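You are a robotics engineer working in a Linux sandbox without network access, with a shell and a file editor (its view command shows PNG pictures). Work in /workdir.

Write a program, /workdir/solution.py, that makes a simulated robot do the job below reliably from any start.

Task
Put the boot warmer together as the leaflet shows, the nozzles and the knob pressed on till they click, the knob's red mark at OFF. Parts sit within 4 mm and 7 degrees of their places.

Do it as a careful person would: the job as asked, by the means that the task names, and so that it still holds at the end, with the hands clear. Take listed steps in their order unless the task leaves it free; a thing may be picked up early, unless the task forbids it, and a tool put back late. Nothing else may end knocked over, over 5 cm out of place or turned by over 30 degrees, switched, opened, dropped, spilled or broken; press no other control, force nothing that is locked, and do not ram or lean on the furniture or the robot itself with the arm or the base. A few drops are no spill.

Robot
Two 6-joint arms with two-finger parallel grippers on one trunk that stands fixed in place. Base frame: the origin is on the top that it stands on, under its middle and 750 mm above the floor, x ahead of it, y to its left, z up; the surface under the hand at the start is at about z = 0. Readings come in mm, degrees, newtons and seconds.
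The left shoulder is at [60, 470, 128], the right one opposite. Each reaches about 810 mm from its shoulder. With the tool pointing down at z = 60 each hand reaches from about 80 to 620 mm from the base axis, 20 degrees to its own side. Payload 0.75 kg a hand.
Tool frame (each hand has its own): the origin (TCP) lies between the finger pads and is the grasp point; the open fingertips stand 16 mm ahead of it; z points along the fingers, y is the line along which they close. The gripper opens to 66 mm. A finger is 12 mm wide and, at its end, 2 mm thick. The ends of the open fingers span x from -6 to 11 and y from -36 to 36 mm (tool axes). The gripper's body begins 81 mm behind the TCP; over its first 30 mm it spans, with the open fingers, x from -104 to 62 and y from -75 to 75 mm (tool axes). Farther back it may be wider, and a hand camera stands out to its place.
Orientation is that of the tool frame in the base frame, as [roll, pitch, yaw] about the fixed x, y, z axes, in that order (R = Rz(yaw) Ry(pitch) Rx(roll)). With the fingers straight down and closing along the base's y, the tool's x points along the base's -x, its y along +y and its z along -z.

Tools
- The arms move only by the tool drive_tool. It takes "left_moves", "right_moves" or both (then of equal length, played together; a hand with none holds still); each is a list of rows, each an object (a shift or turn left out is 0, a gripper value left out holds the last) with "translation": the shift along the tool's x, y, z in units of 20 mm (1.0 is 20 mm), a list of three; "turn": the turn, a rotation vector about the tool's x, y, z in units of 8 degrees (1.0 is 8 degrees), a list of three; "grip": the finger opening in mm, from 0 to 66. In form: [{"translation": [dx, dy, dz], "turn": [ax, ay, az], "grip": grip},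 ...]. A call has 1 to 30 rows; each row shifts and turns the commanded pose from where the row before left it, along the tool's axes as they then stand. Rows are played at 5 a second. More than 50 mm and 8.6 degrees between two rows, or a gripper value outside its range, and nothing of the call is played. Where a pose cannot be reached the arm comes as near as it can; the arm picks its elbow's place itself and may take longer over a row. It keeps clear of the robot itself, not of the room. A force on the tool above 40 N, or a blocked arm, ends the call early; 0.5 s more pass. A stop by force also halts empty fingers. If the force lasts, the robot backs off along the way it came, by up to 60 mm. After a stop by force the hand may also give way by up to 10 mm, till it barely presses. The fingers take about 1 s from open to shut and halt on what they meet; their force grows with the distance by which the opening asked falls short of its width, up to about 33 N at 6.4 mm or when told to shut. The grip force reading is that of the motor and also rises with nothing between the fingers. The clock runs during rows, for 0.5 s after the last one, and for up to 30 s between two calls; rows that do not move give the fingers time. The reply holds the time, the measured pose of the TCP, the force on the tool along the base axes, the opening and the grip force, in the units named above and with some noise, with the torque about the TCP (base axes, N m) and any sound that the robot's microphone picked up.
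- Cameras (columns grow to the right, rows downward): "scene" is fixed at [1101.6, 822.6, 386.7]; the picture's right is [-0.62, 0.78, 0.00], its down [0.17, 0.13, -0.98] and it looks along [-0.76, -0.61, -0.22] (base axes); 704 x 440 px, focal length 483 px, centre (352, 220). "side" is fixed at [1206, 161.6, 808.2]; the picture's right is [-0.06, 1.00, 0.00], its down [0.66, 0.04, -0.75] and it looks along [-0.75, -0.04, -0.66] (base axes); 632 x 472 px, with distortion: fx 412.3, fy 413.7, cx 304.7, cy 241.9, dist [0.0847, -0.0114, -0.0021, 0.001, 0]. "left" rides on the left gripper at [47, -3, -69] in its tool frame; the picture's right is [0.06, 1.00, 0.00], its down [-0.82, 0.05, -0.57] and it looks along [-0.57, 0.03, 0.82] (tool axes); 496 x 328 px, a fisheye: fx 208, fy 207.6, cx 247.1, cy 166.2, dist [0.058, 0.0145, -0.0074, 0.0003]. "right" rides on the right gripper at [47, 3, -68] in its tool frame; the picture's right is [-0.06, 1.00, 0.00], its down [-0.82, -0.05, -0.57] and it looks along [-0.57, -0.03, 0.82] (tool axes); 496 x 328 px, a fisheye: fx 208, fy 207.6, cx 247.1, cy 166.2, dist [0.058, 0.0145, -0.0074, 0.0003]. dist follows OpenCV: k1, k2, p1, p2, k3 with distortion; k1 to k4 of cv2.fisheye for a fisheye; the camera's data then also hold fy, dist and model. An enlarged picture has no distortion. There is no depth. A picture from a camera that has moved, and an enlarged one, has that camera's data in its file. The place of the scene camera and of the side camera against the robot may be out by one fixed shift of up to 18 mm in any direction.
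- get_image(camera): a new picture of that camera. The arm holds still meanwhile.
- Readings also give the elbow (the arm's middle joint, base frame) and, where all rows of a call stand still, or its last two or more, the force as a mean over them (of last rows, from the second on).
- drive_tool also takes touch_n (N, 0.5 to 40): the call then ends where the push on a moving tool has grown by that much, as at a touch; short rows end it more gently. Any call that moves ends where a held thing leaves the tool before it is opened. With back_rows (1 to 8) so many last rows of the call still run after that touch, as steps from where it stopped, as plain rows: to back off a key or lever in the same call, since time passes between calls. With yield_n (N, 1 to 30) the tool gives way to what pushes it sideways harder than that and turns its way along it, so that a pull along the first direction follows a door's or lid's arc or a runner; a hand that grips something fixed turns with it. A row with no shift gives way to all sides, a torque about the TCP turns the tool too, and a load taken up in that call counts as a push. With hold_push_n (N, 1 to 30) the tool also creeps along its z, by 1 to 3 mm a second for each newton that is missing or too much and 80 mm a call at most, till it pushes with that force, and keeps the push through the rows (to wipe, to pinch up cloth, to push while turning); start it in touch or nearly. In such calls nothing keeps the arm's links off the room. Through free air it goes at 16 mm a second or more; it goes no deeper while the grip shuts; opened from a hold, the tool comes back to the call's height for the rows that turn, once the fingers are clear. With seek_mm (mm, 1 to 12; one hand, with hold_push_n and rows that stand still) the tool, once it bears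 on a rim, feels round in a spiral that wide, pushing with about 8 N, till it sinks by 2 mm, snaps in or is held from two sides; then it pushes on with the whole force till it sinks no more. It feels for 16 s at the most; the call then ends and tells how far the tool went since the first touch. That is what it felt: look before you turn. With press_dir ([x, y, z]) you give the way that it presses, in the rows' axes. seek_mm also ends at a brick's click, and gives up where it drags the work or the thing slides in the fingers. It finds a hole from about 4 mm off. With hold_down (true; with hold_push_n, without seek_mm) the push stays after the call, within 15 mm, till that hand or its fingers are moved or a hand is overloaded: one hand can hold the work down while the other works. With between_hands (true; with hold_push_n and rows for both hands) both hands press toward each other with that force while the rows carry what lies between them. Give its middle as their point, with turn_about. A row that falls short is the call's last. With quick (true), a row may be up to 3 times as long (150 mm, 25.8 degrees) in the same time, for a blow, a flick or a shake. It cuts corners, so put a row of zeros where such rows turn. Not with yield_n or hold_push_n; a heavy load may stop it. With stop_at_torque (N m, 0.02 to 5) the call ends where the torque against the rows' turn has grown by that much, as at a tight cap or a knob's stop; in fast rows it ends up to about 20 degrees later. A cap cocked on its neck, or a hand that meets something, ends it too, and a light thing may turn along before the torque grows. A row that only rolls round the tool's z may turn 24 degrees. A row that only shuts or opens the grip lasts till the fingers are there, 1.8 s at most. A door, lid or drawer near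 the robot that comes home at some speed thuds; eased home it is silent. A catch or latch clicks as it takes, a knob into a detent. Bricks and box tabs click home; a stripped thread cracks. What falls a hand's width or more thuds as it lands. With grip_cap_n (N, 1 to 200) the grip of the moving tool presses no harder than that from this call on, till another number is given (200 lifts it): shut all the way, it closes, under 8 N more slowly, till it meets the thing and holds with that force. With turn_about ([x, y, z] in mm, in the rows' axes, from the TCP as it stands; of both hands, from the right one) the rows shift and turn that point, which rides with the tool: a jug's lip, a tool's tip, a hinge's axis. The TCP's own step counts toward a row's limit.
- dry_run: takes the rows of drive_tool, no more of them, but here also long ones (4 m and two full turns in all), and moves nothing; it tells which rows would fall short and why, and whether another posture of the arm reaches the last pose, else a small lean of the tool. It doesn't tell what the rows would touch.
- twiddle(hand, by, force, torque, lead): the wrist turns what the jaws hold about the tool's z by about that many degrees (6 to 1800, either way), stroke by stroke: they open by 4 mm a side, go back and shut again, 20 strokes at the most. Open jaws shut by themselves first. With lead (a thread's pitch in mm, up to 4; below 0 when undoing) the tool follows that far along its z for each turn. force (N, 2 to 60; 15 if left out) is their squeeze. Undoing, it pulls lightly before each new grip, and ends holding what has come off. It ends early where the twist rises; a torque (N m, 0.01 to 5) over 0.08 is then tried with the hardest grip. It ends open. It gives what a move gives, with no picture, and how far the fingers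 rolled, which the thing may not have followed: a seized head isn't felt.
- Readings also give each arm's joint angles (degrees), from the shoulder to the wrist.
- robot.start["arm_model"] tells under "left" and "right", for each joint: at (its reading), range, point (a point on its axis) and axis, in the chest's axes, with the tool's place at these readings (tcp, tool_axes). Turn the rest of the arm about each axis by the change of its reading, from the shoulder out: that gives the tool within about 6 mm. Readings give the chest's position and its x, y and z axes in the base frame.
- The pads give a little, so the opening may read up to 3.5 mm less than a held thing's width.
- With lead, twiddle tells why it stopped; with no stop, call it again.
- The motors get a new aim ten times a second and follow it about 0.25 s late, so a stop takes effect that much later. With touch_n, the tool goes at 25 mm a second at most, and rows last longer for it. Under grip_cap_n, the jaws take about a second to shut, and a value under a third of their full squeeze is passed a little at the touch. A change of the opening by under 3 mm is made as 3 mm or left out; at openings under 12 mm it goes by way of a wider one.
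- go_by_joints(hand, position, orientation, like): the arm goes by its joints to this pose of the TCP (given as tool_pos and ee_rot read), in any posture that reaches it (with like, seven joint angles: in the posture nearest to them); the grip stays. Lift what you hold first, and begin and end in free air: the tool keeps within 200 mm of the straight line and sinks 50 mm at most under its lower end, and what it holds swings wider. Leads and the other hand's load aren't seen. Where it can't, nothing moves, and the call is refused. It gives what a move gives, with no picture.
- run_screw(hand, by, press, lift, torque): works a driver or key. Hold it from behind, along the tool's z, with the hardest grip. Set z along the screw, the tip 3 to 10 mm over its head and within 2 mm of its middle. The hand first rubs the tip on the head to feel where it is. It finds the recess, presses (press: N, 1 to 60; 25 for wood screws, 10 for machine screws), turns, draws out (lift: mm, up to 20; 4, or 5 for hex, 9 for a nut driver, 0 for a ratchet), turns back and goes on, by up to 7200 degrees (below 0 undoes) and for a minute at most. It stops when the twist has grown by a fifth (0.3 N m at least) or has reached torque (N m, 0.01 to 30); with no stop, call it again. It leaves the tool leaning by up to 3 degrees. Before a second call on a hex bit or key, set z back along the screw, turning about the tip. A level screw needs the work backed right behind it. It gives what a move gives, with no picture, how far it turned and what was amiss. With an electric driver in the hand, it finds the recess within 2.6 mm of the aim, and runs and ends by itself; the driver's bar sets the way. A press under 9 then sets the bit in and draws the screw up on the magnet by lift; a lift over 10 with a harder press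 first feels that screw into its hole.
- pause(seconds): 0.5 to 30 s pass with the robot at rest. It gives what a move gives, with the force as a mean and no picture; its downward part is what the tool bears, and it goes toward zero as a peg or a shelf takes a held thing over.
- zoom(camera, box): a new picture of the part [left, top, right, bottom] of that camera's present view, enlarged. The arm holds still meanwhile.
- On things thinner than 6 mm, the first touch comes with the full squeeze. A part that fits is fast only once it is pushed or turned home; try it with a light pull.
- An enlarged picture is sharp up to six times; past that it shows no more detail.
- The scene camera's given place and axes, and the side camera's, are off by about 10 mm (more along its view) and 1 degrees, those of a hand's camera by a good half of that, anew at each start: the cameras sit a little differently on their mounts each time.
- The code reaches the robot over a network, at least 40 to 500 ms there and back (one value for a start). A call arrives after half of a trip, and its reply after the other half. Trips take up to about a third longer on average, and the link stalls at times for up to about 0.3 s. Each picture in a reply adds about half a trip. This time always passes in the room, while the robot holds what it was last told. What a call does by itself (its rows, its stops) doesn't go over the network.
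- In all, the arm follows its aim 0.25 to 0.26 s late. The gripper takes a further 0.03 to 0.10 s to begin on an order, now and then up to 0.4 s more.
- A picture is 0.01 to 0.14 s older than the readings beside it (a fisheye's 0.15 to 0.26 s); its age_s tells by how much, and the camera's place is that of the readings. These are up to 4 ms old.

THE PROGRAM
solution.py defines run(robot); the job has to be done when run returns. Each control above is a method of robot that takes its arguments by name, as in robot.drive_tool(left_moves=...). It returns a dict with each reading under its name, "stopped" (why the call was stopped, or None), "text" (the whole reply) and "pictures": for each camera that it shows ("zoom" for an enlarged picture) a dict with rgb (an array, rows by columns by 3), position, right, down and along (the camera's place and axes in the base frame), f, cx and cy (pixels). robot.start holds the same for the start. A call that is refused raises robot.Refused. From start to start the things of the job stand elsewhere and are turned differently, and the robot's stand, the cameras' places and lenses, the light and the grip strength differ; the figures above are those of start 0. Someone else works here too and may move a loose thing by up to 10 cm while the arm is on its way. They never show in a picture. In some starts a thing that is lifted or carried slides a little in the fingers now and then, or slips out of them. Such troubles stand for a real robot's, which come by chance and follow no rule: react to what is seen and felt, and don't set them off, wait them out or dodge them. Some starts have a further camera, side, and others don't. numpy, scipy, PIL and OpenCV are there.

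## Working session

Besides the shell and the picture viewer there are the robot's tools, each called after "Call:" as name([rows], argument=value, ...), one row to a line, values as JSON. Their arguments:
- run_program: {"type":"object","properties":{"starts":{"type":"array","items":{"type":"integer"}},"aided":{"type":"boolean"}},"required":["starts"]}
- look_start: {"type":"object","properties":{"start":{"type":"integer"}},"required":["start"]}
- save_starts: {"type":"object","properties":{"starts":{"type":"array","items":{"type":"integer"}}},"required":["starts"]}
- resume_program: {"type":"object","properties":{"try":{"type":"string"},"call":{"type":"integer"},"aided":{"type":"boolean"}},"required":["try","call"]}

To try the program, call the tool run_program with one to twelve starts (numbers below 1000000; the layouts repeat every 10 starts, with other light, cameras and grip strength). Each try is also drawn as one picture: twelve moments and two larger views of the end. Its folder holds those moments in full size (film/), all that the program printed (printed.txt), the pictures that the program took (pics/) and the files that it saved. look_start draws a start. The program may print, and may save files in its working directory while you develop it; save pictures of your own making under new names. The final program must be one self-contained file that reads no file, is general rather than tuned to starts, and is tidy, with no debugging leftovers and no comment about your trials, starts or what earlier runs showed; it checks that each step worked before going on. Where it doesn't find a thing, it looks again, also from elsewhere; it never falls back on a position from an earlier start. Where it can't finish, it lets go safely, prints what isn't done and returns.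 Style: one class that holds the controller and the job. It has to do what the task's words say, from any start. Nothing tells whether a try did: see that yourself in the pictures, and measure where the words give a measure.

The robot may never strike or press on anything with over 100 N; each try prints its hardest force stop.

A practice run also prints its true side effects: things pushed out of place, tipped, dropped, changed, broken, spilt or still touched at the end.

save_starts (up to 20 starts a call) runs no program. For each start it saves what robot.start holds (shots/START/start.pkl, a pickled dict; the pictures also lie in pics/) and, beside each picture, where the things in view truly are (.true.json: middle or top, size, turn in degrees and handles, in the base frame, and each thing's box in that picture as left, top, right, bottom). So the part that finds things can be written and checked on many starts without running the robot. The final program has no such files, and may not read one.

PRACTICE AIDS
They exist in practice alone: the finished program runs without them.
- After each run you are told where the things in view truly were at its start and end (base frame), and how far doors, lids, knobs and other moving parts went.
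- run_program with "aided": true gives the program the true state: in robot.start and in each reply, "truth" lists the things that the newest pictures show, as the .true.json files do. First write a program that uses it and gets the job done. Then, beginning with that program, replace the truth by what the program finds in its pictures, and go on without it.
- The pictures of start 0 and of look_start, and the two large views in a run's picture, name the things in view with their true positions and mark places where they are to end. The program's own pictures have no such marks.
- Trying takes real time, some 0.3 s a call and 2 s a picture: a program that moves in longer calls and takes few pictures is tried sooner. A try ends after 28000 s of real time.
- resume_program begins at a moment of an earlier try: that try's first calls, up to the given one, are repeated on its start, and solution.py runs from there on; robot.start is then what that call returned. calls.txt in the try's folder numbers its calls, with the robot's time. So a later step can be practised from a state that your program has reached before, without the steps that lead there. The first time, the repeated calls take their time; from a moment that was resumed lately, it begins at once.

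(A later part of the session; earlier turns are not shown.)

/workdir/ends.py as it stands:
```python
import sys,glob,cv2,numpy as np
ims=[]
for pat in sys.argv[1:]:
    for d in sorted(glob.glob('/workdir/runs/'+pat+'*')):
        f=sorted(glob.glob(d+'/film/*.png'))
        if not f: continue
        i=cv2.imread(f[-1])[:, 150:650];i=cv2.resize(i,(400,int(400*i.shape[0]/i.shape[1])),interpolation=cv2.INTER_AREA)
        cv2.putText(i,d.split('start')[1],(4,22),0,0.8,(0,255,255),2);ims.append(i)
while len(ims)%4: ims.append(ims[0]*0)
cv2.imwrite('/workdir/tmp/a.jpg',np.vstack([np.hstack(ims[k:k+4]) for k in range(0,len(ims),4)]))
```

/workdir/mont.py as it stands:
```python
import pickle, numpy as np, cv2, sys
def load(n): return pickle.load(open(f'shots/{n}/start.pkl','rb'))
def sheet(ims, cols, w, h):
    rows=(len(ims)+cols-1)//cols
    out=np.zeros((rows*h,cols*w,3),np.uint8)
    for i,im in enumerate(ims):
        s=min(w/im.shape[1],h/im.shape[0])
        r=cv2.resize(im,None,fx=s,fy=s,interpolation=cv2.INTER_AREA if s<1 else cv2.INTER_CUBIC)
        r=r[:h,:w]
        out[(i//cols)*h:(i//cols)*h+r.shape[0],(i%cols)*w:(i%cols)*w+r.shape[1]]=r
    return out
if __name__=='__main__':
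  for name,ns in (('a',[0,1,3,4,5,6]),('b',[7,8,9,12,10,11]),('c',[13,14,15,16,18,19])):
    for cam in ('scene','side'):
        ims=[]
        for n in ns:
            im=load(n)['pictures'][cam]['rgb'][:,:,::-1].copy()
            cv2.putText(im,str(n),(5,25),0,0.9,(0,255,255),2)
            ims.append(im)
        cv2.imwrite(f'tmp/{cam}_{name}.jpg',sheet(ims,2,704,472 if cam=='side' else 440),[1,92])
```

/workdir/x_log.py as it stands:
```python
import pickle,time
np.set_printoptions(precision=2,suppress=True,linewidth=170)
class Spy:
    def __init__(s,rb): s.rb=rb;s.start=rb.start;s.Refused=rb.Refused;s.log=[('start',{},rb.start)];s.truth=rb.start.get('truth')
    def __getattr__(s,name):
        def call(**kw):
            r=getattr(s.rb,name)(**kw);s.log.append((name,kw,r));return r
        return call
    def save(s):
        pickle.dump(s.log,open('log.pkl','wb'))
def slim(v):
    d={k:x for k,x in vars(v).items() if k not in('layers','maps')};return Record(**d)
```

View /workdir/tmp/a.jpg

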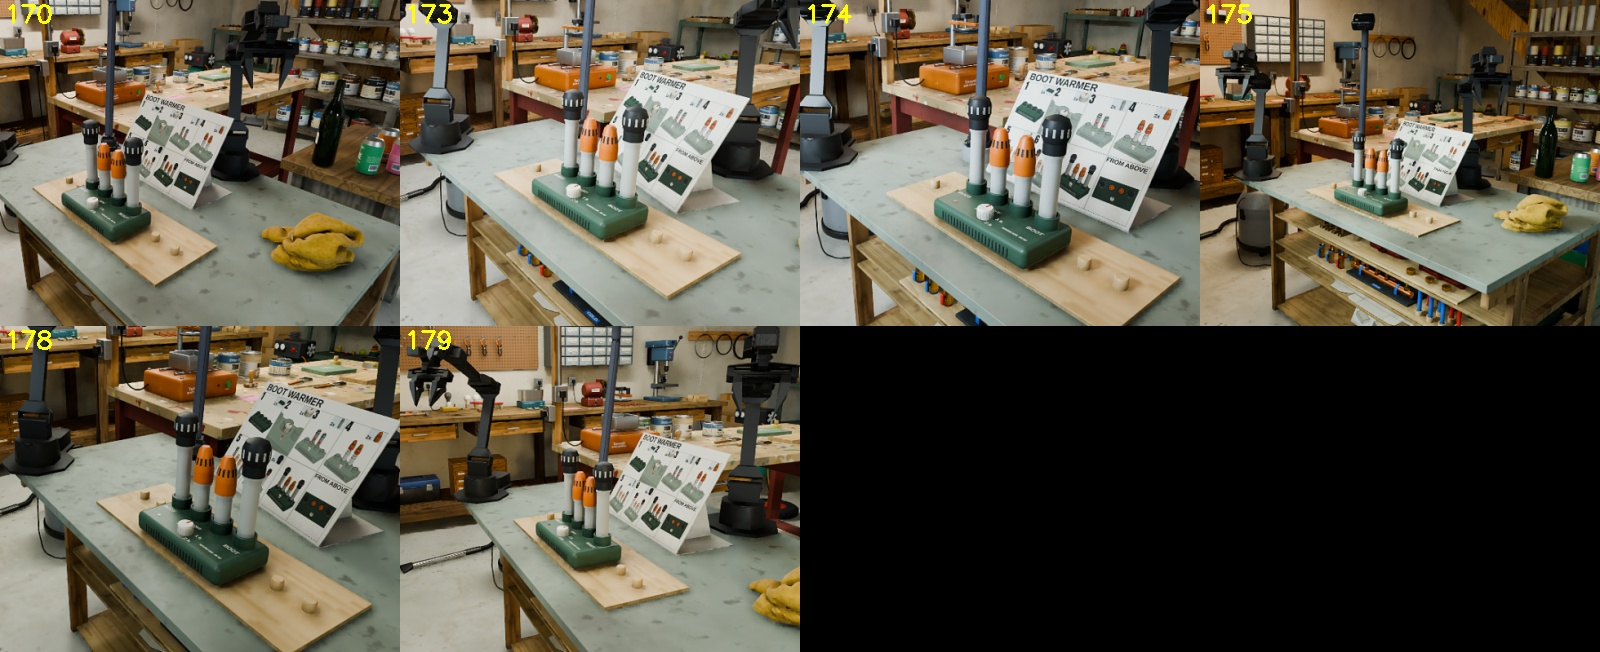

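Call:
run_program(starts=[181,186,187,182,183,177])

```text
start 181: the program ran to its end; ended at 1458 s after 684 calls; force stops 0; side effects: none; picture: runs/054_start181/film.png
truly, at the start (base frame, mm): long air tube middle [163.0, -242.0, 18.0], turned -40.0 degrees; short air tube middle [330.0, 175.0, 53.0], turned -139.0 degrees; short air tube middle [528.0, 231.0, 62.0], turned 97.0 degrees; long air tube middle [595.0, 253.0, 92.0], turned 45.0 degrees; boot nozzle middle [208.0, -276.0, 25.0], turned 51.0 degrees; mitten nozzle middle [233.0, -9.0, 28.0], turned -49.0 degrees; mitten nozzle middle [601.0, 149.0, 46.0], turned 45.0 degrees; boot nozzle middle [655.0, 202.0, 43.0], turned 45.0 degrees; timer knob middle [418.0, 253.0, 10.0], turned 67.0 degrees; boot warmer leaflet middle [191.0, 264.0, 133.0], turned 37.0 degrees; boot warmer base middle [442.0, 53.0, 46.0], turned 45.0 degrees; warmer parts board middle [421.0, 74.0, 15.0], turned 45.0 degrees
truly, at the end (base frame, mm): long air tube middle [355.0, 6.0, 140.0], turned 128.0 degrees; short air tube middle [445.0, 96.0, 110.0], turned -143.0 degrees; short air tube middle [399.0, 50.0, 110.0], turned 113.0 degrees; long air tube middle [490.0, 140.0, 140.0], turned -80.0 degrees; boot nozzle middle [355.0, 6.0, 236.0], turned 14.0 degrees; mitten nozzle middle [400.0, 50.0, 179.0], turned -54.0 degrees; mitten nozzle middle [444.0, 96.0, 180.0], turned 0.0 degrees; boot nozzle middle [490.0, 140.0, 236.0], turned 40.0 degrees; timer knob middle [469.0, 27.0, 67.0], turned 45.0 degrees; yellow t-shirt middle [555.0, 599.0, 34.0], its own corners (two of the hem, then the upper outer ends) [[581.0, 663.0, 1.0], [578.0, 594.0, 1.0], [470.0, 528.0, 1.0],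 [510.0, 620.0, 1.0]], the middle of its top edge [529.0, 602.0, 64.0], 17% lying open; boot warmer leaflet middle [191.0, 264.0, 133.0], turned 37.0 degrees
setback: stopped in row 7 (left hand): the held thing left the tool; the commanded pose is now the measured one
setback: stopped in row 13 (left hand): the held thing left the tool; the commanded pose is now the measured one
done: the boot warmer is put together

start 186: the program ran to its end; ended at 1680 s after 727 calls; force stops 0; side effects: none; picture: runs/054_start186/film.png
truly, at the start (base frame, mm): long air tube middle [262.0, -271.0, 83.0], turned -26.0 degrees; short air tube middle [193.0, -2.0, 62.0], turned -162.0 degrees; short air tube middle [546.0, 204.0, 62.0], turned 45.0 degrees; long air tube middle [585.0, 153.0, 92.0], turned 58.0 degrees; boot nozzle middle [276.0, -180.0, 34.0], turned 108.0 degrees; mitten nozzle middle [411.0, -181.0, 19.0], turned -43.0 degrees; mitten nozzle middle [667.0, 112.0, 18.0], turned 58.0 degrees; boot nozzle middle [711.0, 148.0, 24.0], turned -17.0 degrees; timer knob middle [440.0, 209.0, 19.0], turned -104.0 degrees; empty cider bottle middle [85.0, 792.0, 200.0], turned -45.0 degrees; boot warmer base middle [442.0, 53.0, 46.0], turned 45.0 degrees; empty drink can middle [148.0, 912.0, 111.0], turned -23.0 degrees; warmer parts board middle [421.0, 74.0, 15.0], turned 45.0 degrees; yellow t-shirt middle [555.0, 599.0, 34.0], its own corners (two of the hem, then the upper outer ends) [[581.0, 663.0, 1.0], [578.0, 593.0, 1.0], [470.0, 528.0, 1.0], [510.0, 619.0, 1.0]], the middle of its top edge [529.0, 601.0, 64.0], 17% lying open; empty drink can middle [141.0, 1018.0, 111.0], turned -67.0 degrees; boot warmer leaflet middle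 [216.0, 279.0, 133.0], turned 45.0 degrees
truly, at the end (base frame, mm): long air tube middle [354.0, 5.0, 140.0], turned -124.0 degrees; short air tube middle [445.0, 96.0, 110.0], turned 123.0 degrees; short air tube middle [399.0, 51.0, 110.0], turned 109.0 degrees; long air tube middle [491.0, 140.0, 140.0], turned 24.0 degrees; boot nozzle middle [355.0, 5.0, 236.0], turned -129.0 degrees; mitten nozzle middle [399.0, 51.0, 179.0], turned -169.0 degrees; mitten nozzle middle [445.0, 96.0, 179.0], turned -180.0 degrees; boot nozzle middle [491.0, 140.0, 236.0], turned 114.0 degrees; timer knob middle [469.0, 26.0, 67.0], turned 46.0 degrees; boot warmer leaflet middle [215.0, 278.0, 133.0], turned 45.0 degrees; yellow t-shirt middle [555.0, 599.0, 34.0], its own corners (two of the hem, then the upper outer ends) [[581.0, 663.0, 1.0], [578.0, 593.0, 1.0], [470.0, 528.0, 1.0], [510.0, 619.0, 1.0]], the middle of its top edge [529.0, 601.0, 64.0], 17% lying open
setback: the mitten nozzle does not go into its place
done: the boot warmer is put together

start 187: the program ran to its end; ended at 1676 s after 657 calls; force stops 0; side effects: none; picture: runs/054_start187/film.png
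truly, at the start (base frame, mm): long air tube middle [227.0, -125.0, 92.0], turned 72.0 degrees; short air tube middle [280.0, 55.0, 62.0], turned -64.0 degrees; short air tube middle [602.0, 157.0, 62.0], turned 114.0 degrees; long air tube middle [572.0, 281.0, 92.0], turned -64.0 degrees; boot nozzle middle [185.0, -178.0, 25.0], turned -115.0 degrees; mitten nozzle middle [361.0, -204.0, 19.0], turned -108.0 degrees; mitten nozzle middle [642.0, 92.0, 19.0], turned 5.0 degrees; boot nozzle middle [671.0, 194.0, 34.0], turned 24.0 degrees; timer knob middle [404.0, 204.0, 19.0], turned -96.0 degrees; boot warmer leaflet middle [208.0, 275.0, 133.0], turned 55.0 degrees; boot warmer base middle [442.0, 53.0, 46.0], turned 45.0 degrees; warmer parts board middle [421.0, 74.0, 15.0], turned 45.0 degrees
truly, at the end (base frame, mm): long air tube middle [489.0, 140.0, 140.0], turned 76.0 degrees; short air tube middle [445.0, 95.0, 110.0], turned -26.0 degrees; short air tube middle [399.0, 50.0, 110.0], turned 137.0 degrees; long air tube middle [354.0, 5.0, 140.0], turned 60.0 degrees; boot nozzle middle [354.0, 5.0, 236.0], turned -149.0 degrees; mitten nozzle middle [399.0, 50.0, 179.0], turned 66.0 degrees; mitten nozzle middle [445.0, 95.0, 179.0], turned 141.0 degrees; boot nozzle middle [489.0, 140.0, 236.0], turned 168.0 degrees; timer knob middle [469.0, 26.0, 67.0], turned 43.0 degrees; boot warmer leaflet middle [205.0, 277.0, 133.0], turned 55.0 degrees; yellow t-shirt middle [556.0, 599.0, 34.0], its own corners (two of the hem, then the upper outer ends) [[581.0, 663.0, 1.0], [578.0, 593.0, 1.0], [470.0, 528.0, 1.0], [510.0, 619.0, 1.0]], the middle of its top edge [526.0, 594.0, 62.0], 17% lying open
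done: the boot warmer is put together

start 182: the program ran to its end; ended at 1472 s after 632 calls; force stops 0; side effects: none; picture: runs/054_start182/film.png
truly, at the start (base frame, mm): long air tube middle [315.0, -159.0, 92.0], turned -117.0 degrees; short air tube middle [347.0, -104.0, 62.0], turned 11.0 degrees; short air tube middle [546.0, 204.0, 62.0], turned 45.0 degrees; long air tube middle [593.0, 32.0, 83.0], turned -73.0 degrees; boot nozzle middle [293.0, -257.0, 25.0], turned -90.0 degrees; mitten nozzle middle [413.0, -138.0, 20.0], turned 7.0 degrees; mitten nozzle middle [601.0, 148.0, 46.0], turned 45.0 degrees; boot nozzle middle [655.0, 202.0, 43.0], turned 45.0 degrees; timer knob middle [360.0, 214.0, 10.0], turned -73.0 degrees; empty cider bottle middle [85.0, 792.0, 200.0], turned -45.0 degrees; empty drink can middle [148.0, 912.0, 111.0], turned -23.0 degrees; empty drink can middle [141.0, 1018.0, 111.0], turned -67.0 degrees; yellow t-shirt middle [555.0, 599.0, 34.0], its own corners (two of the hem, then the upper outer ends) [[581.0, 663.0, 1.0], [578.0, 593.0, 1.0], [470.0, 528.0, 1.0], [510.0, 619.0, 1.0]], the middle of its top edge [529.0, 601.0, 64.0], 17% lying open; boot warmer leaflet middle [226.0, 283.0, 133.0], turned 46.0 degrees
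truly, at the end (base frame, mm): long air tube middle [489.0, 141.0, 140.0], turned -122.0 degrees; short air tube middle [444.0, 96.0, 110.0], turned 89.0 degrees; short air tube middle [399.0, 52.0, 110.0], turned 131.0 degrees; long air tube middle [354.0, 5.0, 140.0], turned -78.0 degrees; boot nozzle middle [354.0, 5.0, 236.0], turned -128.0 degrees; mitten nozzle middle [400.0, 52.0, 179.0], turned -170.0 degrees; mitten nozzle middle [444.0, 96.0, 179.0], turned -1.0 degrees; boot nozzle middle [489.0, 141.0, 236.0], turned 30.0 degrees; timer knob middle [468.0, 27.0, 67.0], turned 45.0 degrees; boot warmer leaflet middle [226.0, 283.0, 133.0], turned 46.0 degrees; yellow t-shirt middle [555.0, 599.0, 34.0], its own corners (two of the hem, then the upper outer ends) [[581.0, 663.0, 1.0], [578.0, 593.0, 1.0], [470.0, 528.0, 1.0], [510.0, 619.0, 1.0]], the middle of its top edge [529.0, 601.0, 64.0], 17% lying open
setback: the mitten nozzle does not go into its place
done: the boot warmer is put together

start 183: the program ran to its end; ended at 1109 s after 539 calls; force stops 0; side effects: none; picture: runs/054_start183/film.png
truly, at the start (base frame, mm): long air tube middle [157.0, -204.0, 18.0], turned 143.0 degrees; short air tube middle [263.0, 55.0, 62.0], turned 157.0 degrees; short air tube middle [584.0, 35.0, 53.0], turned -81.0 degrees; long air tube middle [682.0, 134.0, 83.0], turned -64.0 degrees; boot nozzle middle [229.0, -238.0, 25.0], turned 176.0 degrees; mitten nozzle middle [360.0, -108.0, 28.0], turned 117.0 degrees; mitten nozzle middle [545.0, 206.0, 46.0], turned -156.0 degrees; boot nozzle middle [744.0, 189.0, 25.0], turned -45.0 degrees; timer knob middle [490.0, 246.0, 19.0], turned 10.0 degrees; boot warmer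 leaflet middle [177.0, 235.0, 133.0], turned 30.0 degrees; boot warmer base middle [442.0, 53.0, 46.0], turned 45.0 degrees; warmer parts board middle [421.0, 74.0, 15.0], turned 45.0 degrees
truly, at the end (base frame, mm): long air tube middle [354.0, 5.0, 140.0], turned -95.0 degrees; short air tube middle [445.0, 96.0, 110.0], turned -178.0 degrees; short air tube middle [399.0, 51.0, 110.0], turned -48.0 degrees; long air tube middle [490.0, 142.0, 140.0], turned -139.0 degrees; boot nozzle middle [354.0, 5.0, 236.0], turned 106.0 degrees; mitten nozzle middle [399.0, 51.0, 179.0], turned 158.0 degrees; mitten nozzle middle [445.0, 96.0, 179.0], turned -130.0 degrees; boot nozzle middle [490.0, 142.0, 236.0], turned 82.0 degrees; timer knob middle [469.0, 26.0, 67.0], turned 44.0 degrees; yellow t-shirt middle [554.0, 600.0, 34.0], its own corners (two of the hem, then the upper outer ends) [[581.0, 663.0, 1.0], [578.0, 594.0, 1.0], [470.0, 528.0, 1.0], [510.0, 620.0, 1.0]], the middle of its top edge [529.0, 606.0, 62.0], 17% lying open; boot warmer leaflet middle [175.0, 237.0, 133.0], turned 30.0 degrees
done: the boot warmer is put together

start 177: the simulator could not run this start; take another
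```

```bash
cd /workdir && python3 ends.py 054 && cp tmp/a.jpg tmp/ends054.jpg && for s in 053_start175 054_start181 054_start186 054_start182; do echo == $s; cat runs/$s/printed.txt; ls runs/$s; done; head -5 runs/054_start181/calls.txt | cut -c1-300
```

```text
== 053_start175
setback: stopped in row 7 (right hand): the held thing left the tool; the commanded pose is now the measured one
setback: the mitten nozzle is no longer where it was
done: the boot warmer is put together
calls.txt
film
film.png
pics
printed.txt
solution.py
== 054_start181
setback: stopped in row 7 (left hand): the held thing left the tool; the commanded pose is now the measured one
setback: stopped in row 13 (left hand): the held thing left the tool; the commanded pose is now the measured one
done: the boot warmer is put together
calls.txt
film
film.png
pics
printed.txt
solution.py
== 054_start186
setback: the mitten nozzle does not go into its place
done: the boot warmer is put together
calls.txt
film
film.png
pics
printed.txt
solution.py
== 054_start182
setback: the mitten nozzle does not go into its place
done: the boot warmer is put together
calls.txt
film
film.png
pics
printed.txt
solution.py
1 2.4 s drive_tool
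2 4.8 s drive_tool
3 11.0 s drive_tool
4 11.0 s zoom
5 15.2 s drive_tool
```

View /workdir/tmp/ends054.jpg

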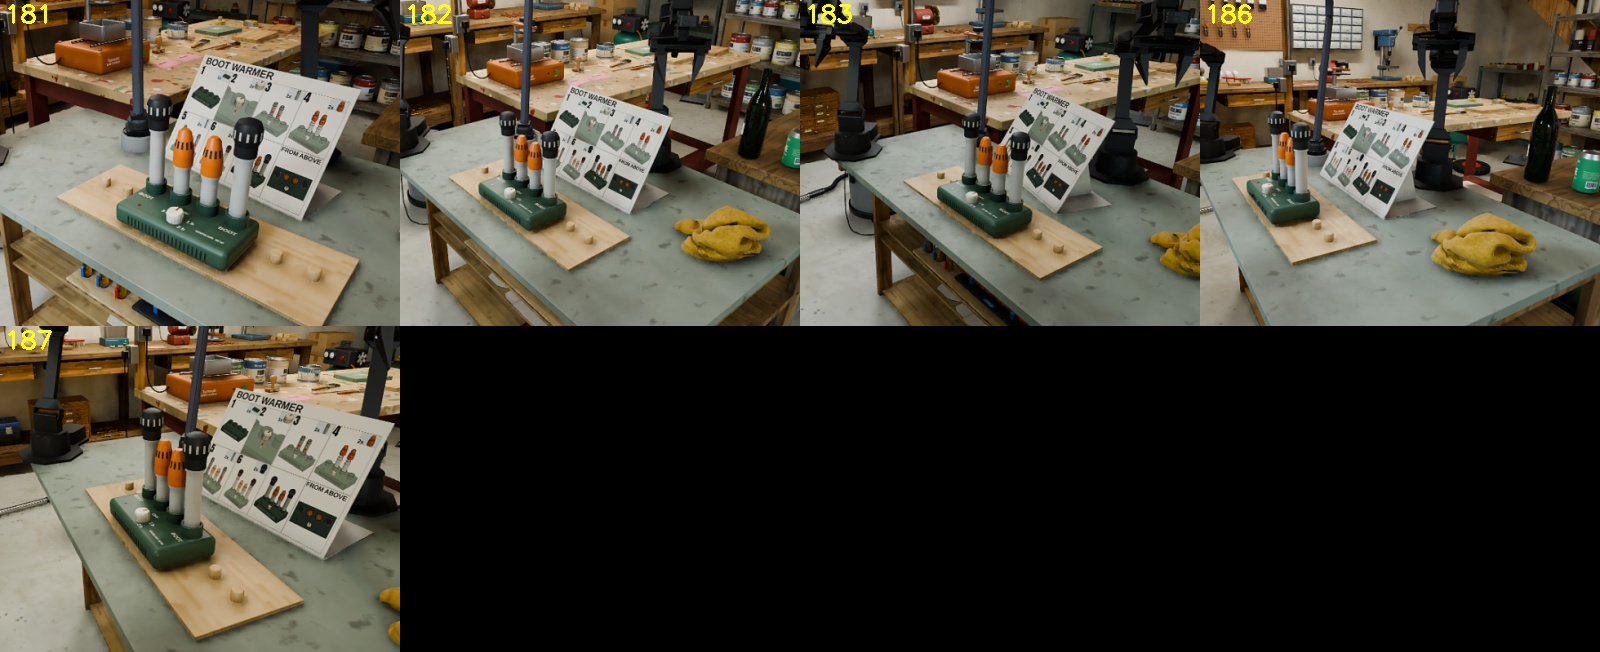

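View /workdir/runs/054_start181/film.png

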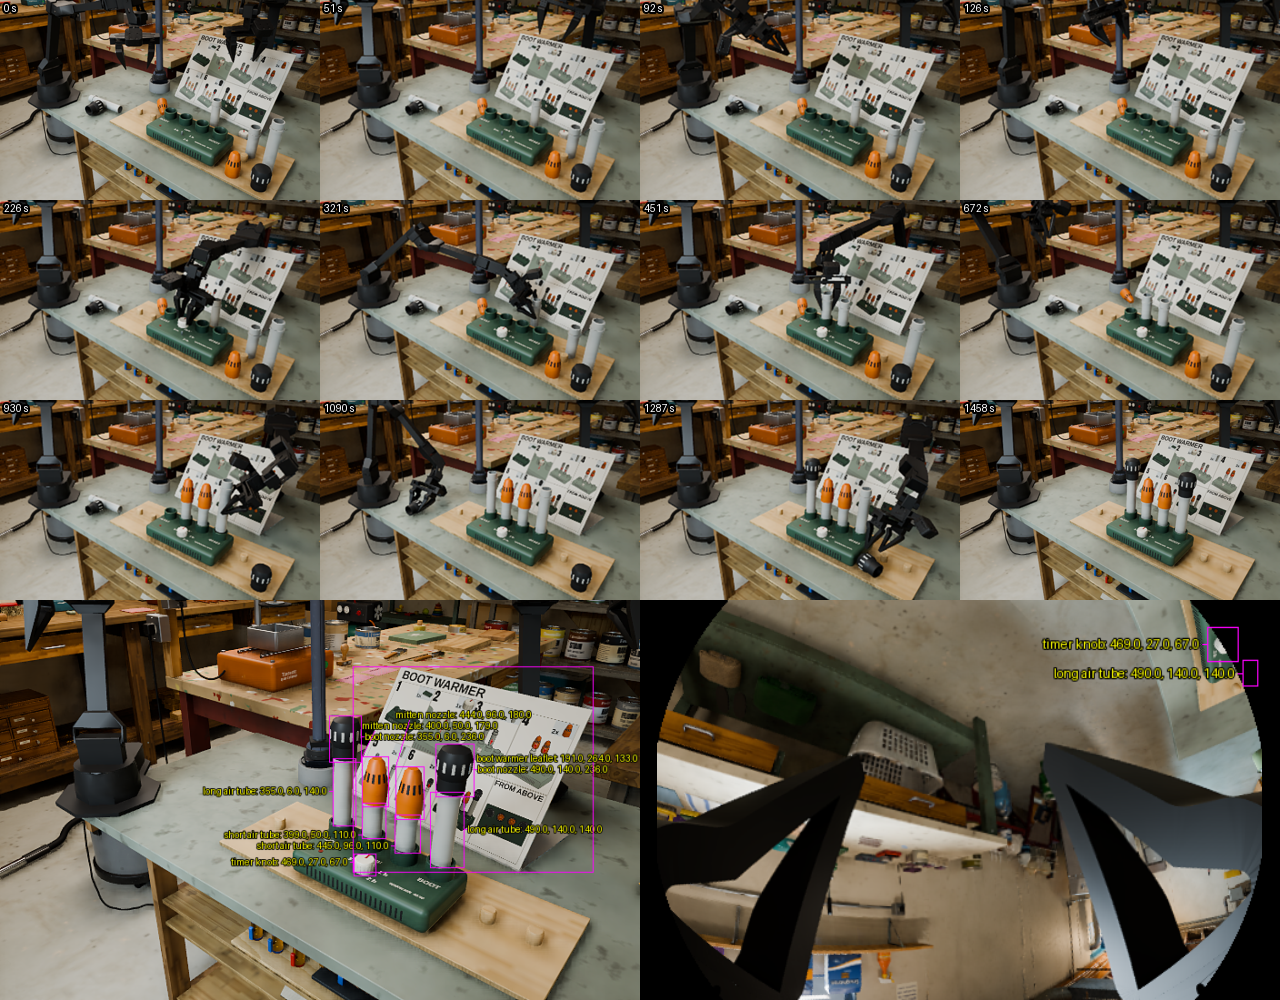

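```bash
cd /workdir && for s in 053_start175 054_start181 054_start186 054_start182 054_start187 054_start183; do echo == $s; awk 'NF>4' runs/$s/calls.txt | cut -c1-220 | head -40; done; grep -n "does not go into its place" -B32 -A6 solution.py | sed -n 1,110p
```

```text
== 053_start175
== 054_start181
== 054_start186
== 054_start182
== 054_start187
== 054_start183
2062-            goal = target @ inverse(grasp)
2063-            self.settle(arm, shift((seat.depth + height) * UP) @ goal, 0.5, 1.5, grasp[:3, 3])
2064-        told = self.glide(arm, shift(max(0, seat.depth - 14) * UP) @ goal, 2, free=False)
2065-        if self.tool(arm)[2, 3] - goal[2, 3] > seat.depth - 3.5:
2066-            return None
2067-        for attempt in range(1 if seat.host is self.base else 3):
2068-            goal = self.straighten(arm, seat, goal) if attempt else goal
2069-            told += self.glide(arm, goal, 2.5, free=False)
2070-            snapped, short = self.press(arm, goal, 11 if part.model.clicks else 7)
2071-            part.snapped = snapped or SNAP in told
2072-            if part.snapped or short < 8:
2073-                break
2074-        return goal if part.snapped or short < (seat.depth - 5 if part.model.clicks else 5) else None
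2075-
2076-    def put_on(self, arm, seat):
2077-        """Brings the held part over its seat, lowers it into place, presses it home and checks that it sits.
2078-
2079-        If the part won't go in, the hand tries again from another side where it can."""
2080-        part, model = arm.held, arm.held.model
2081-        targets = seat_pose(seat) @ AZIMUTHS[:1 if model is KNOB else None]
2082-        merits = ease(arm.shoulder, targets @ inverse(arm.grasp), spread_for(model), self.scene(part, seat))
2083-        if not np.isfinite(merits.max()):
2084-            raise RuntimeError("the hand cannot put the %s on as it holds it" % model.name)
2085-        for _ in range(4):
2086-            target = targets[merits.argmax()]
2087-            self.go(arm, posture(arm.shoulder, shift((seat.depth + 30) * UP) @ target @ inverse(arm.grasp)))
2088-            goal = self.lower_into(arm, seat, target)
2089-            if goal is not None:
2090-                break
2091-            self.glide(arm, shift((seat.depth + 25) * UP) @ target @ inverse(arm.grasp), 4)
2092-            merits -= 2 * np.exp(-np.linalg.norm(targets[:, :3, 0] - target[:3, 0], axis=1) / 0.3)
2093-        else:
2094:            raise RuntimeError("the %s does not go into its place" % model.name)
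2095-        part.pose, part.seat, self.focus = target, seat, target[:3, 3]
2096-        if model.clicks and not part.snapped:
2097-            part.snapped = self.press(arm, goal, KNOB_PUSH if model is KNOB else HARDEST_PUSH)[0]
2098-        self.let_go(arm, spread_for(model))
2099-        view = self.sits(part, (arm.side, *self.fixed) if model is KNOB else (*self.fixed, arm.side))
2100-        if not view:
```

View /workdir/runs/054_start182/film.png

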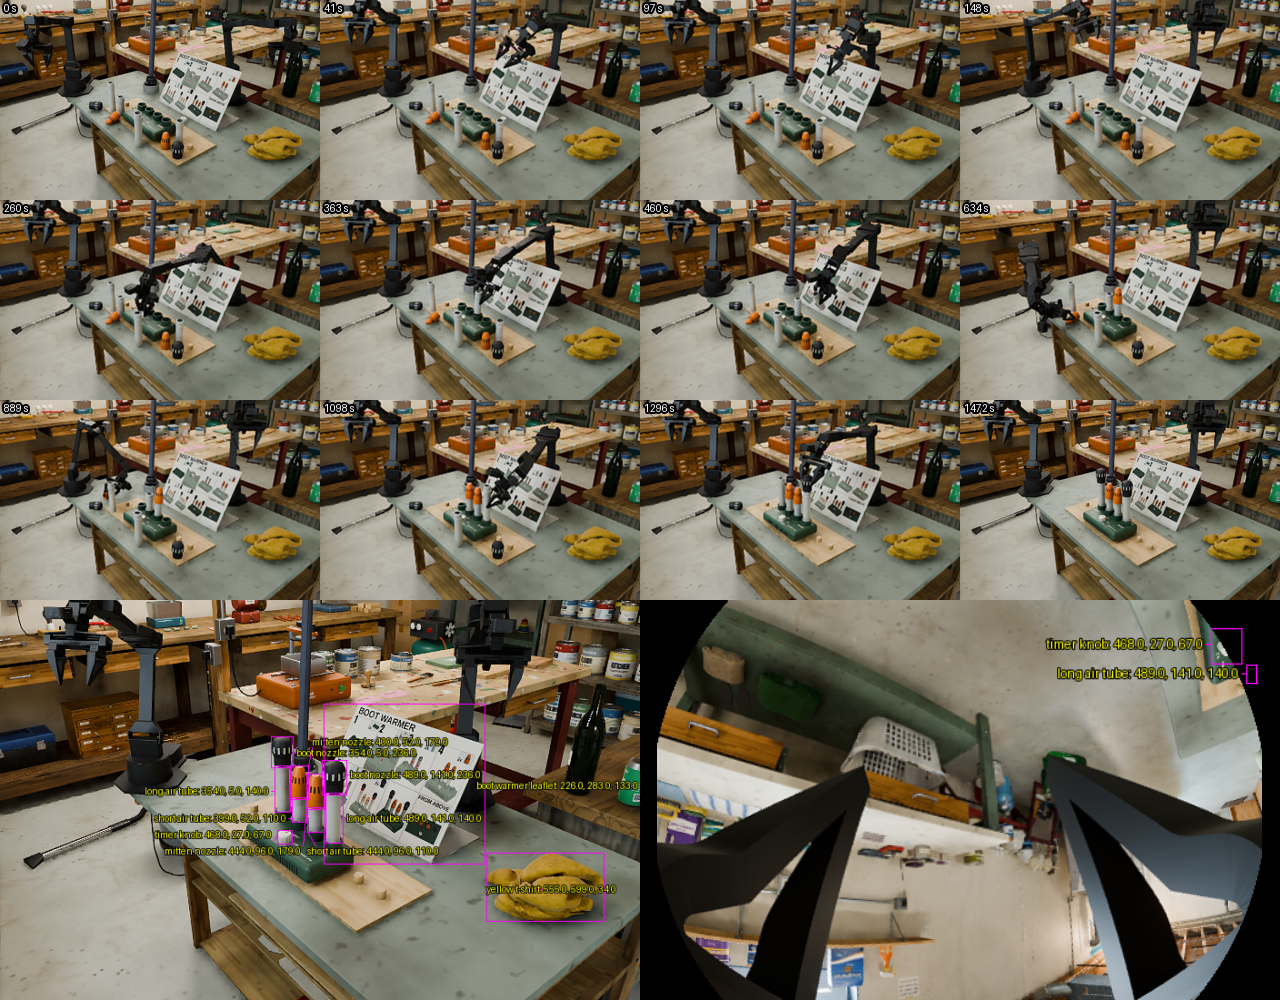

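```bash
cd /workdir && cat sheet.py replay.py | head -70; ls runs/054_start182/pics | wc -l; ls runs/054_start182/pics | sed -n 1,12p; sed -n 2025,2066p solution.py; sed -n 2100,2253p solution.py
```

```text
import sys, cv2
from mont import sheet
out=sys.argv[1]; cols=int(sys.argv[2]); w=int(sys.argv[3]); h=int(sys.argv[4])
ims=[]
for f in sys.argv[5:]:
    im=cv2.imread(f); cv2.putText(im,f.split('/')[-1][:-4],(3,14),0,0.5,(0,255,255),1); ims.append(im)
cv2.imwrite(out,sheet(ims,cols,w,h),[1,92] if out.endswith('jpg') else [])
# usage: from replay import *;  j=at('022_start16',526) ; j.reply=reply(k)
import glob,json,pickle,cv2,numpy as np,sys,os
src=''.join(open(f).read() for f in sorted(glob.glob('/workdir/src/*.py')))+'\n'+open('/workdir/x_log.py').read()+'\n'+open('/workdir/x_dev.py').read()
import __main__
exec(compile(src,'all','exec'),__main__.__dict__)
class Fake:
    class Refused(Exception): pass
    def __init__(s,run,k):
        s.d=glob.glob('/workdir/runs/'+run+'*')[0];s.full=pickle.load(open(s.d+'/log.pkl','rb'));s.k=k;s.start=s.full[k][2];s.log=[0]
        s.files=sorted(glob.glob(s.d+'/pics/*_zoom.png'),key=lambda f:int(f.split('/')[-1].split('_')[0]));s.z=[i for i,l in enumerate(s.full) if l[0]=='zoom'];assert len(s.z)==len(s.files),(len(s.z),len(s.files))
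    def next(s,name):
        s.k+=1;s.log.append(0);n,kw,r=s.full[s.k];assert n==name,(s.k,n,name)
        if n=='zoom':
            f=s.files[s.z.index(s.k)];p=json.load(open(f[:-3]+'json'));p['rgb']=cv2.imread(f)[:,:,::-1];r=dict(r,pictures={'zoom':p})
        return r
    def zoom(s,**k): return s.next('zoom')
    def drive_tool(s,**k): return s.next('drive_tool')
def at(run,k):
    rb=Fake(run,k);os.makedirs('/workdir/tmp/rp',exist_ok=True);os.chdir('/workdir/tmp/rp')
    last=next(l[2] for l in rb.full[k::-1] if l[0]!='zoom');rb.start=last
    j=__main__.Dev.resumed(rb,rb.d+'/s%d.pkl'%k);j.out=sys.stdout;return j
318
000_left.json
000_left.png
000_right.json
000_right.png
000_scene.json
000_scene.png
000_side.json
000_side.png
005_zoom.json
005_zoom.png
010_zoom.json
010_zoom.png
        q = posture(arm.shoulder, goal)
        yielding = -jacobian(arm.shoulder, q)[2] / STIFFNESS
        return self.send(arm, q - arm.offsets + friction(arm.shoulder, q)[0] + np.outer(forces, yielding))

    def press(self, arm, goal, most):
        """Presses harder and harder, up to the most or till the fingers slide.

        Tells whether something snapped, and how far short of the goal the tool stayed."""
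        for force in np.linspace(0, most, int(most / 4) + 2)[1:]:
            told = self.push(arm, goal, [force - 2, force, force])
            short = self.tool(arm)[2, 3] - goal[2, 3]
            if SNAP in told or short < -5:
                break
        return SNAP in told + self.push(arm, self.tool(arm), [force / 2, 0, 0]), short

    def straighten(self, arm, seat, goal):
        """Tips the hand, and swings it if it needs room for that, till the held nozzle stands upright on its tube.

        A cocked nozzle jams, and would pull the tube out if it were lifted. Returns the tool's goal anew."""
        part, home, swings = arm.held, goal @ arm.grasp, np.arange(-3, 4)
        self.check_hold(arm, self.held_view(arm), [arm.grasp])
        rise = shift((part.pose[2, 3] - home[2, 3]) * UP)
        goals = inverse(rise) @ set_upright(part.pose) @ AZIMUTHS[swings] @ inverse(arm.grasp)
        merits = ease(arm.shoulder, goals, spread_for(part.model), self.scene(part, seat)) - abs(swings)
        if np.isfinite(merits.max()):
            goal = goals[merits.argmax()]
            self.glide(arm, rise @ goal, 2.5, free=False)
        return goal

    def lower_into(self, arm, seat, target):
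        """Lines the held part up over its seat and lowers it. Returns the tool's goal, or None if it won't go in."""
        part = arm.held
        self.glide(arm, shift((seat.depth + 12) * UP) @ target @ inverse(arm.grasp))
        for height in (6, 3):
            grasp = self.sight_seat(arm, seat)
            if grasp is None:
                return None
            goal = target @ inverse(grasp)
            self.settle(arm, shift((seat.depth + height) * UP) @ goal, 0.5, 1.5, grasp[:3, 3])
        told = self.glide(arm, shift(max(0, seat.depth - 14) * UP) @ goal, 2, free=False)
        if self.tool(arm)[2, 3] - goal[2, 3] > seat.depth - 3.5:
            return None
        if not view:
            raise RuntimeError("the %s is not to be seen in its place" % model.name)
        if model is KNOB:
            self.mark_error = mark_angle([view], view.part, [])[0]

    def press_home(self, part):
        """Presses with the shut fingers on the top of a part that has not yet clicked, and so also rights it."""
        way = self.best_arm(part, part.seat, [(part.pose, self.scene(part, part.seat))],
                            partial(best_hold, choices=pressing_holds(part.model), keyed=False), [40])
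        part.presses += 1
        if not np.isfinite(way.merit):
            raise RuntimeError("no hand can press on the %s" % part.model.name)
        arm, top = way.arm, self.come_up(way)
        self.glide(arm, shift(10 * UP) @ top, grip=0)
        self.settle(arm, shift(5 * UP) @ top, 1, 2)
        goal, part.pose = set_upright(part.pose) @ way.holds[0], seat_pose(part.seat)
        goal[2, 3] = part.pose[2, 3] + way.holds[0][2, 3]
        part.snapped = SNAP in self.glide(arm, goal, 2.5, free=False) or self.press(arm, goal, HARDEST_PUSH + 3)[0]
        self.glide(arm, shift(LIFT * UP) @ self.tool(arm))
        if not part.snapped:
            raise RuntimeError("the %s did not click" % part.model.name)

    def sits(self, part, cameras):
        """The first view from these cameras that shows a part in its seat, if any does."""
        nominal = thing(part.model, seat_pose(part.seat))
        for camera in cameras:
            view = self.look(camera, middle_of(nominal), max(60.0, 0.7 * part.model.length))
            if view:
                fit = refit([view], nominal, spread_of(2, (1.5, 1.5, 0.01)), self.solids_but(part), (12, 6, 3))
                if fit.score > 0.5 and fit.count > 30:
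                    view.part = thing(part.model, fit.pose)
                    return view
        return None

    # ------------------------------------------------------------ the job

    def advance(self, model):
        """Puts on the next part of a kind, or moves one thing that has to be moved or made safe before that."""
        if not any(part.model is model for part in self.loose()):
            raise RuntimeError("a %s was not found" % model.name)
        ways = [self.plan_rescue(model) or self.plan(model)]
        while True:
            way = ways[-1]
            if not np.isfinite(way.merit):
                way.part.price += 10
                raise RuntimeError("no hand can take the %s" % way.part.model.name)
            blockers = blockers_of(way)
            if among(self.leaflet, blockers):
                slide = self.find_slide(ASIDE + [self.leaflet_home], ways)
                if slide:
                    return self.move_leaflet(slide)
                self.leaflet.price = np.inf
                return self.advance(model)
            if not blockers:
                break
            ways.append(self.best_pinch(blockers[0], [other.part for other in ways]))
        self.pick(way)
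        if way.seat:
            self.put_on(way.arm, way.seat)
            self.setbacks = 0
        else:
            self.set_down(way.arm, ways[:-1])
        self.leaflet.price = min(self.leaflet.price, 12)

    def free_hands(self):
        """Puts down what a hand still holds and takes both arms out of the way."""
        for arm in self.arms:
            if arm.held:
                self.grip(arm, 0)
                arm.held = arm.held if arm.opening > 1 else None
            if arm.held is self.leaflet and arm.held:
                self.stand_leaflet(arm)
            elif arm.held and not arm.held.seat:
                self.find_in_hand(arm)
                self.glide(arm, shift(LIFT * UP) @ self.tool(arm))
                self.set_down(arm)
            elif arm_room(arm.shoulder, self.joints(arm), hand_skin(arm.opening), self.solids_but()) < 20:
                self.let_go(arm, min(OPEN, max(arm.opening + 16, 50)))
        for arm in self.arms:
            self.park(arm)

    def work(self):
        """Works through the leaflet's steps. After a setback, and at the end, it looks at everything again."""
        in_doubt = bool(self.missing())
        for _ in range(MOST_STEPS):
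            try:
                if in_doubt:
                    self.free_hands()
                    self.take_stock()
                    in_doubt = False
                unclicked = [part for part in self.unclicked() if part.presses < 2]
                if unclicked:
                    self.press_home(unclicked[0])
                elif self.undone():
                    self.advance(self.undone()[0])
                    in_doubt = not self.undone()
                else:
                    return
            except self.troubles as trouble:
                print("setback:", trouble)
                self.setbacks += 1
                if self.setbacks > MOST_SETBACKS:
                    return
                in_doubt = True

    def tidy_up(self):
        """Frees the hands, stands the leaflet back where it was and parks the arms."""
        self.free_hands()
        slide = distance(self.leaflet.pose, self.leaflet_home) > 20 and self.find_slide([self.leaflet_home], ())
        if slide:
            self.move_leaflet(slide)
            self.free_hands()
        if distance(self.leaflet.pose, self.leaflet_home) > 30:
            raise RuntimeError("the leaflet is not back in its place")

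    def give_up_holds(self):
        """Lowers whatever a hand still holds onto what is under it, and lets go."""
        for arm in self.arms:
            if arm.held:
                self.feel_down(arm, self.tool(arm), np.arange(-7, -400, -7))
                self.let_go(arm, OPEN)

    def persist(self, step):
        """Tries a step a few times, and tells whether it came off."""
        for _ in range(4):
            try:
                step()
                return True
            except self.troubles as trouble:
                print("setback:", trouble)
        return False

    def faults(self):
        """What is not as the leaflet shows it."""
        faults = ["a %s is not put on" % model.name for model in self.undone()] + \
            ["the %s was not heard to click" % part.model.name for part in self.unclicked()]
        if abs(self.mark_error) > 7 * DEG:
            faults.append("the knob's mark is %.0f degrees from OFF" % abs(self.mark_error / DEG))
        return faults

    def do(self):
        faults = []
        if self.persist(self.survey):
            self.work()
            if not self.persist(self.tidy_up):
                faults.append("the leaflet or a hand is not back in its place")
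                self.persist(self.give_up_holds)
        faults += self.faults()
        print("not done: " + "; ".join(faults) if faults else "done: the boot warmer is put together")


def run(robot):
    BootWarmerJob(robot).do()
```

```bash
cd /workdir && cat > tmp/span.py <<'E'
import sys,glob,cv2,numpy as np
d=sys.argv[1];t0,t1=float(sys.argv[2]),float(sys.argv[3]);step=int(sys.argv[4])
calls=[l.split() for l in open(d+'/calls.txt')]
zs=[c for c in calls if c[3]=='zoom']
fs=sorted(glob.glob(d+'/pics/*_zoom.png'),key=lambda f:int(f.split('/')[-1].split('_')[0]))
assert len(zs)==len(fs),(len(zs),len(fs))
ims=[]
for c,f in [(c,f) for c,f in zip(zs,fs) if t0<=float(c[1])<=t1][::step]:
    i=cv2.resize(cv2.imread(f),(260,180),interpolation=cv2.INTER_AREA);cv2.putText(i,c[0]+' '+c[1]+'s',(3,16),0,0.55,(0,255,255),2);ims.append(i)
print(len(ims))
while len(ims)%6: ims.append(ims[0]*0)
cv2.imwrite(sys.argv[5],np.vstack([np.hstack(ims[k:k+6]) for k in range(0,len(ims),6)]),[1,88])
E
python3 tmp/span.py runs/054_start182 630 1000 1 tmp/s182.jpg; grep -n "def sight_seat" -A36 solution.py
```

```text
45
2002:    def sight_seat(self, arm, seat):
2003-        """Measures, with all cameras that can see it, how the held part has to be guided to meet its seat.
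2004-
2005-        Returns the part's pose in the tool's frame, corrected for the arm's error, or None if it can't be made out."""
2006-        part, mouth = arm.held, seat_pose(seat) @ shift(seat.depth * UP)
2007-        view = self.look(arm.side, mouth[:3, 3] + 22 * UP, 75)
2008-        if view:
2009-            self.check_hold(arm, view, [arm.grasp])
2010-        fit = view and self.register([view], [seat.host], mouth, spread_of(3, 0.5), (24, 12, 6, 3), 0.4, 30)
2011-        if not fit:
2012-            return None
2013-        part.pose = inverse(fit.motion) @ part.pose
2014-        views = [view]
2015-        for camera in self.fixed:
2016-            view = self.look(camera, mouth[:3, 3] + 20 * UP, 70)
2017-            if view and self.register([view], [seat.host], mouth, spread_of(1.5, 0.05), (6, 3)):
2018-                views.append(view)
2019-        fit = fine_fit(views, [part], part.pose, spread_of(1.5, (1.5, 1.5, 0.01)), self.solids_but(part))
2020-        part.pose = fit.motion @ part.pose
2021-        return inverse(self.tool(arm)) @ part.pose if fit.score > (0.3 if part.model is KNOB else 0.38) else None
2022-
2023-    def push(self, arm, goal, forces):
2024-        """Presses straight down, with one force after another, on whatever keeps the tool from the goal."""
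2025-        q = posture(arm.shoulder, goal)
2026-        yielding = -jacobian(arm.shoulder, q)[2] / STIFFNESS
2027-        return self.send(arm, q - arm.offsets + friction(arm.shoulder, q)[0] + np.outer(forces, yielding))
2028-
2029-    def press(self, arm, goal, most):
2030-        """Presses harder and harder, up to the most or till the fingers slide.
2031-
2032-        Tells whether something snapped, and how far short of the goal the tool stayed."""
2033-        for force in np.linspace(0, most, int(most / 4) + 2)[1:]:
2034-            told = self.push(arm, goal, [force - 2, force, force])
2035-            short = self.tool(arm)[2, 3] - goal[2, 3]
2036-            if SNAP in told or short < -5:
2037-                break
2038-        return SNAP in told + self.push(arm, self.tool(arm), [force / 2, 0, 0]), short
```

View /workdir/tmp/s182.jpg

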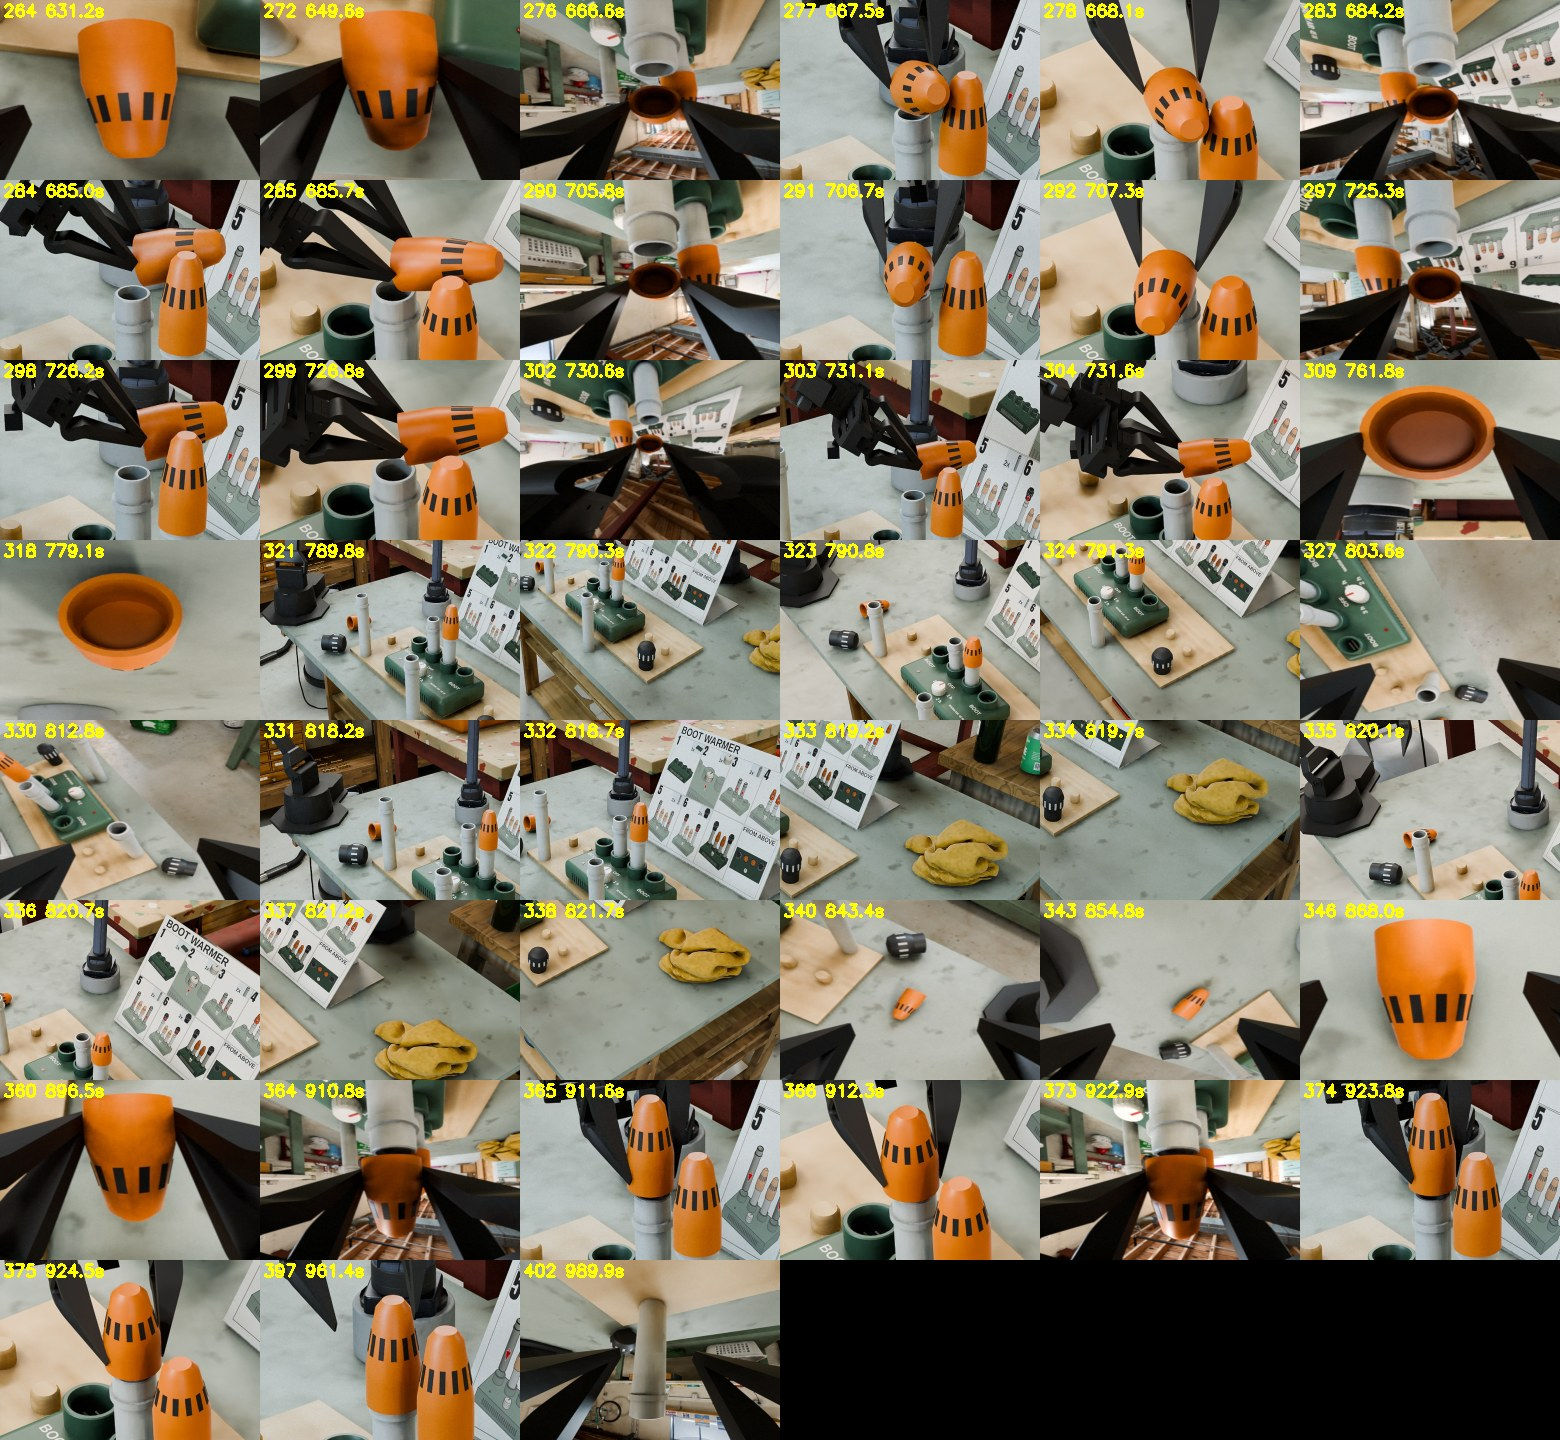

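```bash
cd /workdir && python3 tmp/span.py runs/054_start186 800 1330 2 tmp/s186.jpg; python3 tmp/span.py runs/053_start175 560 1200 2 tmp/s175.jpg
```

```text
26
28
```

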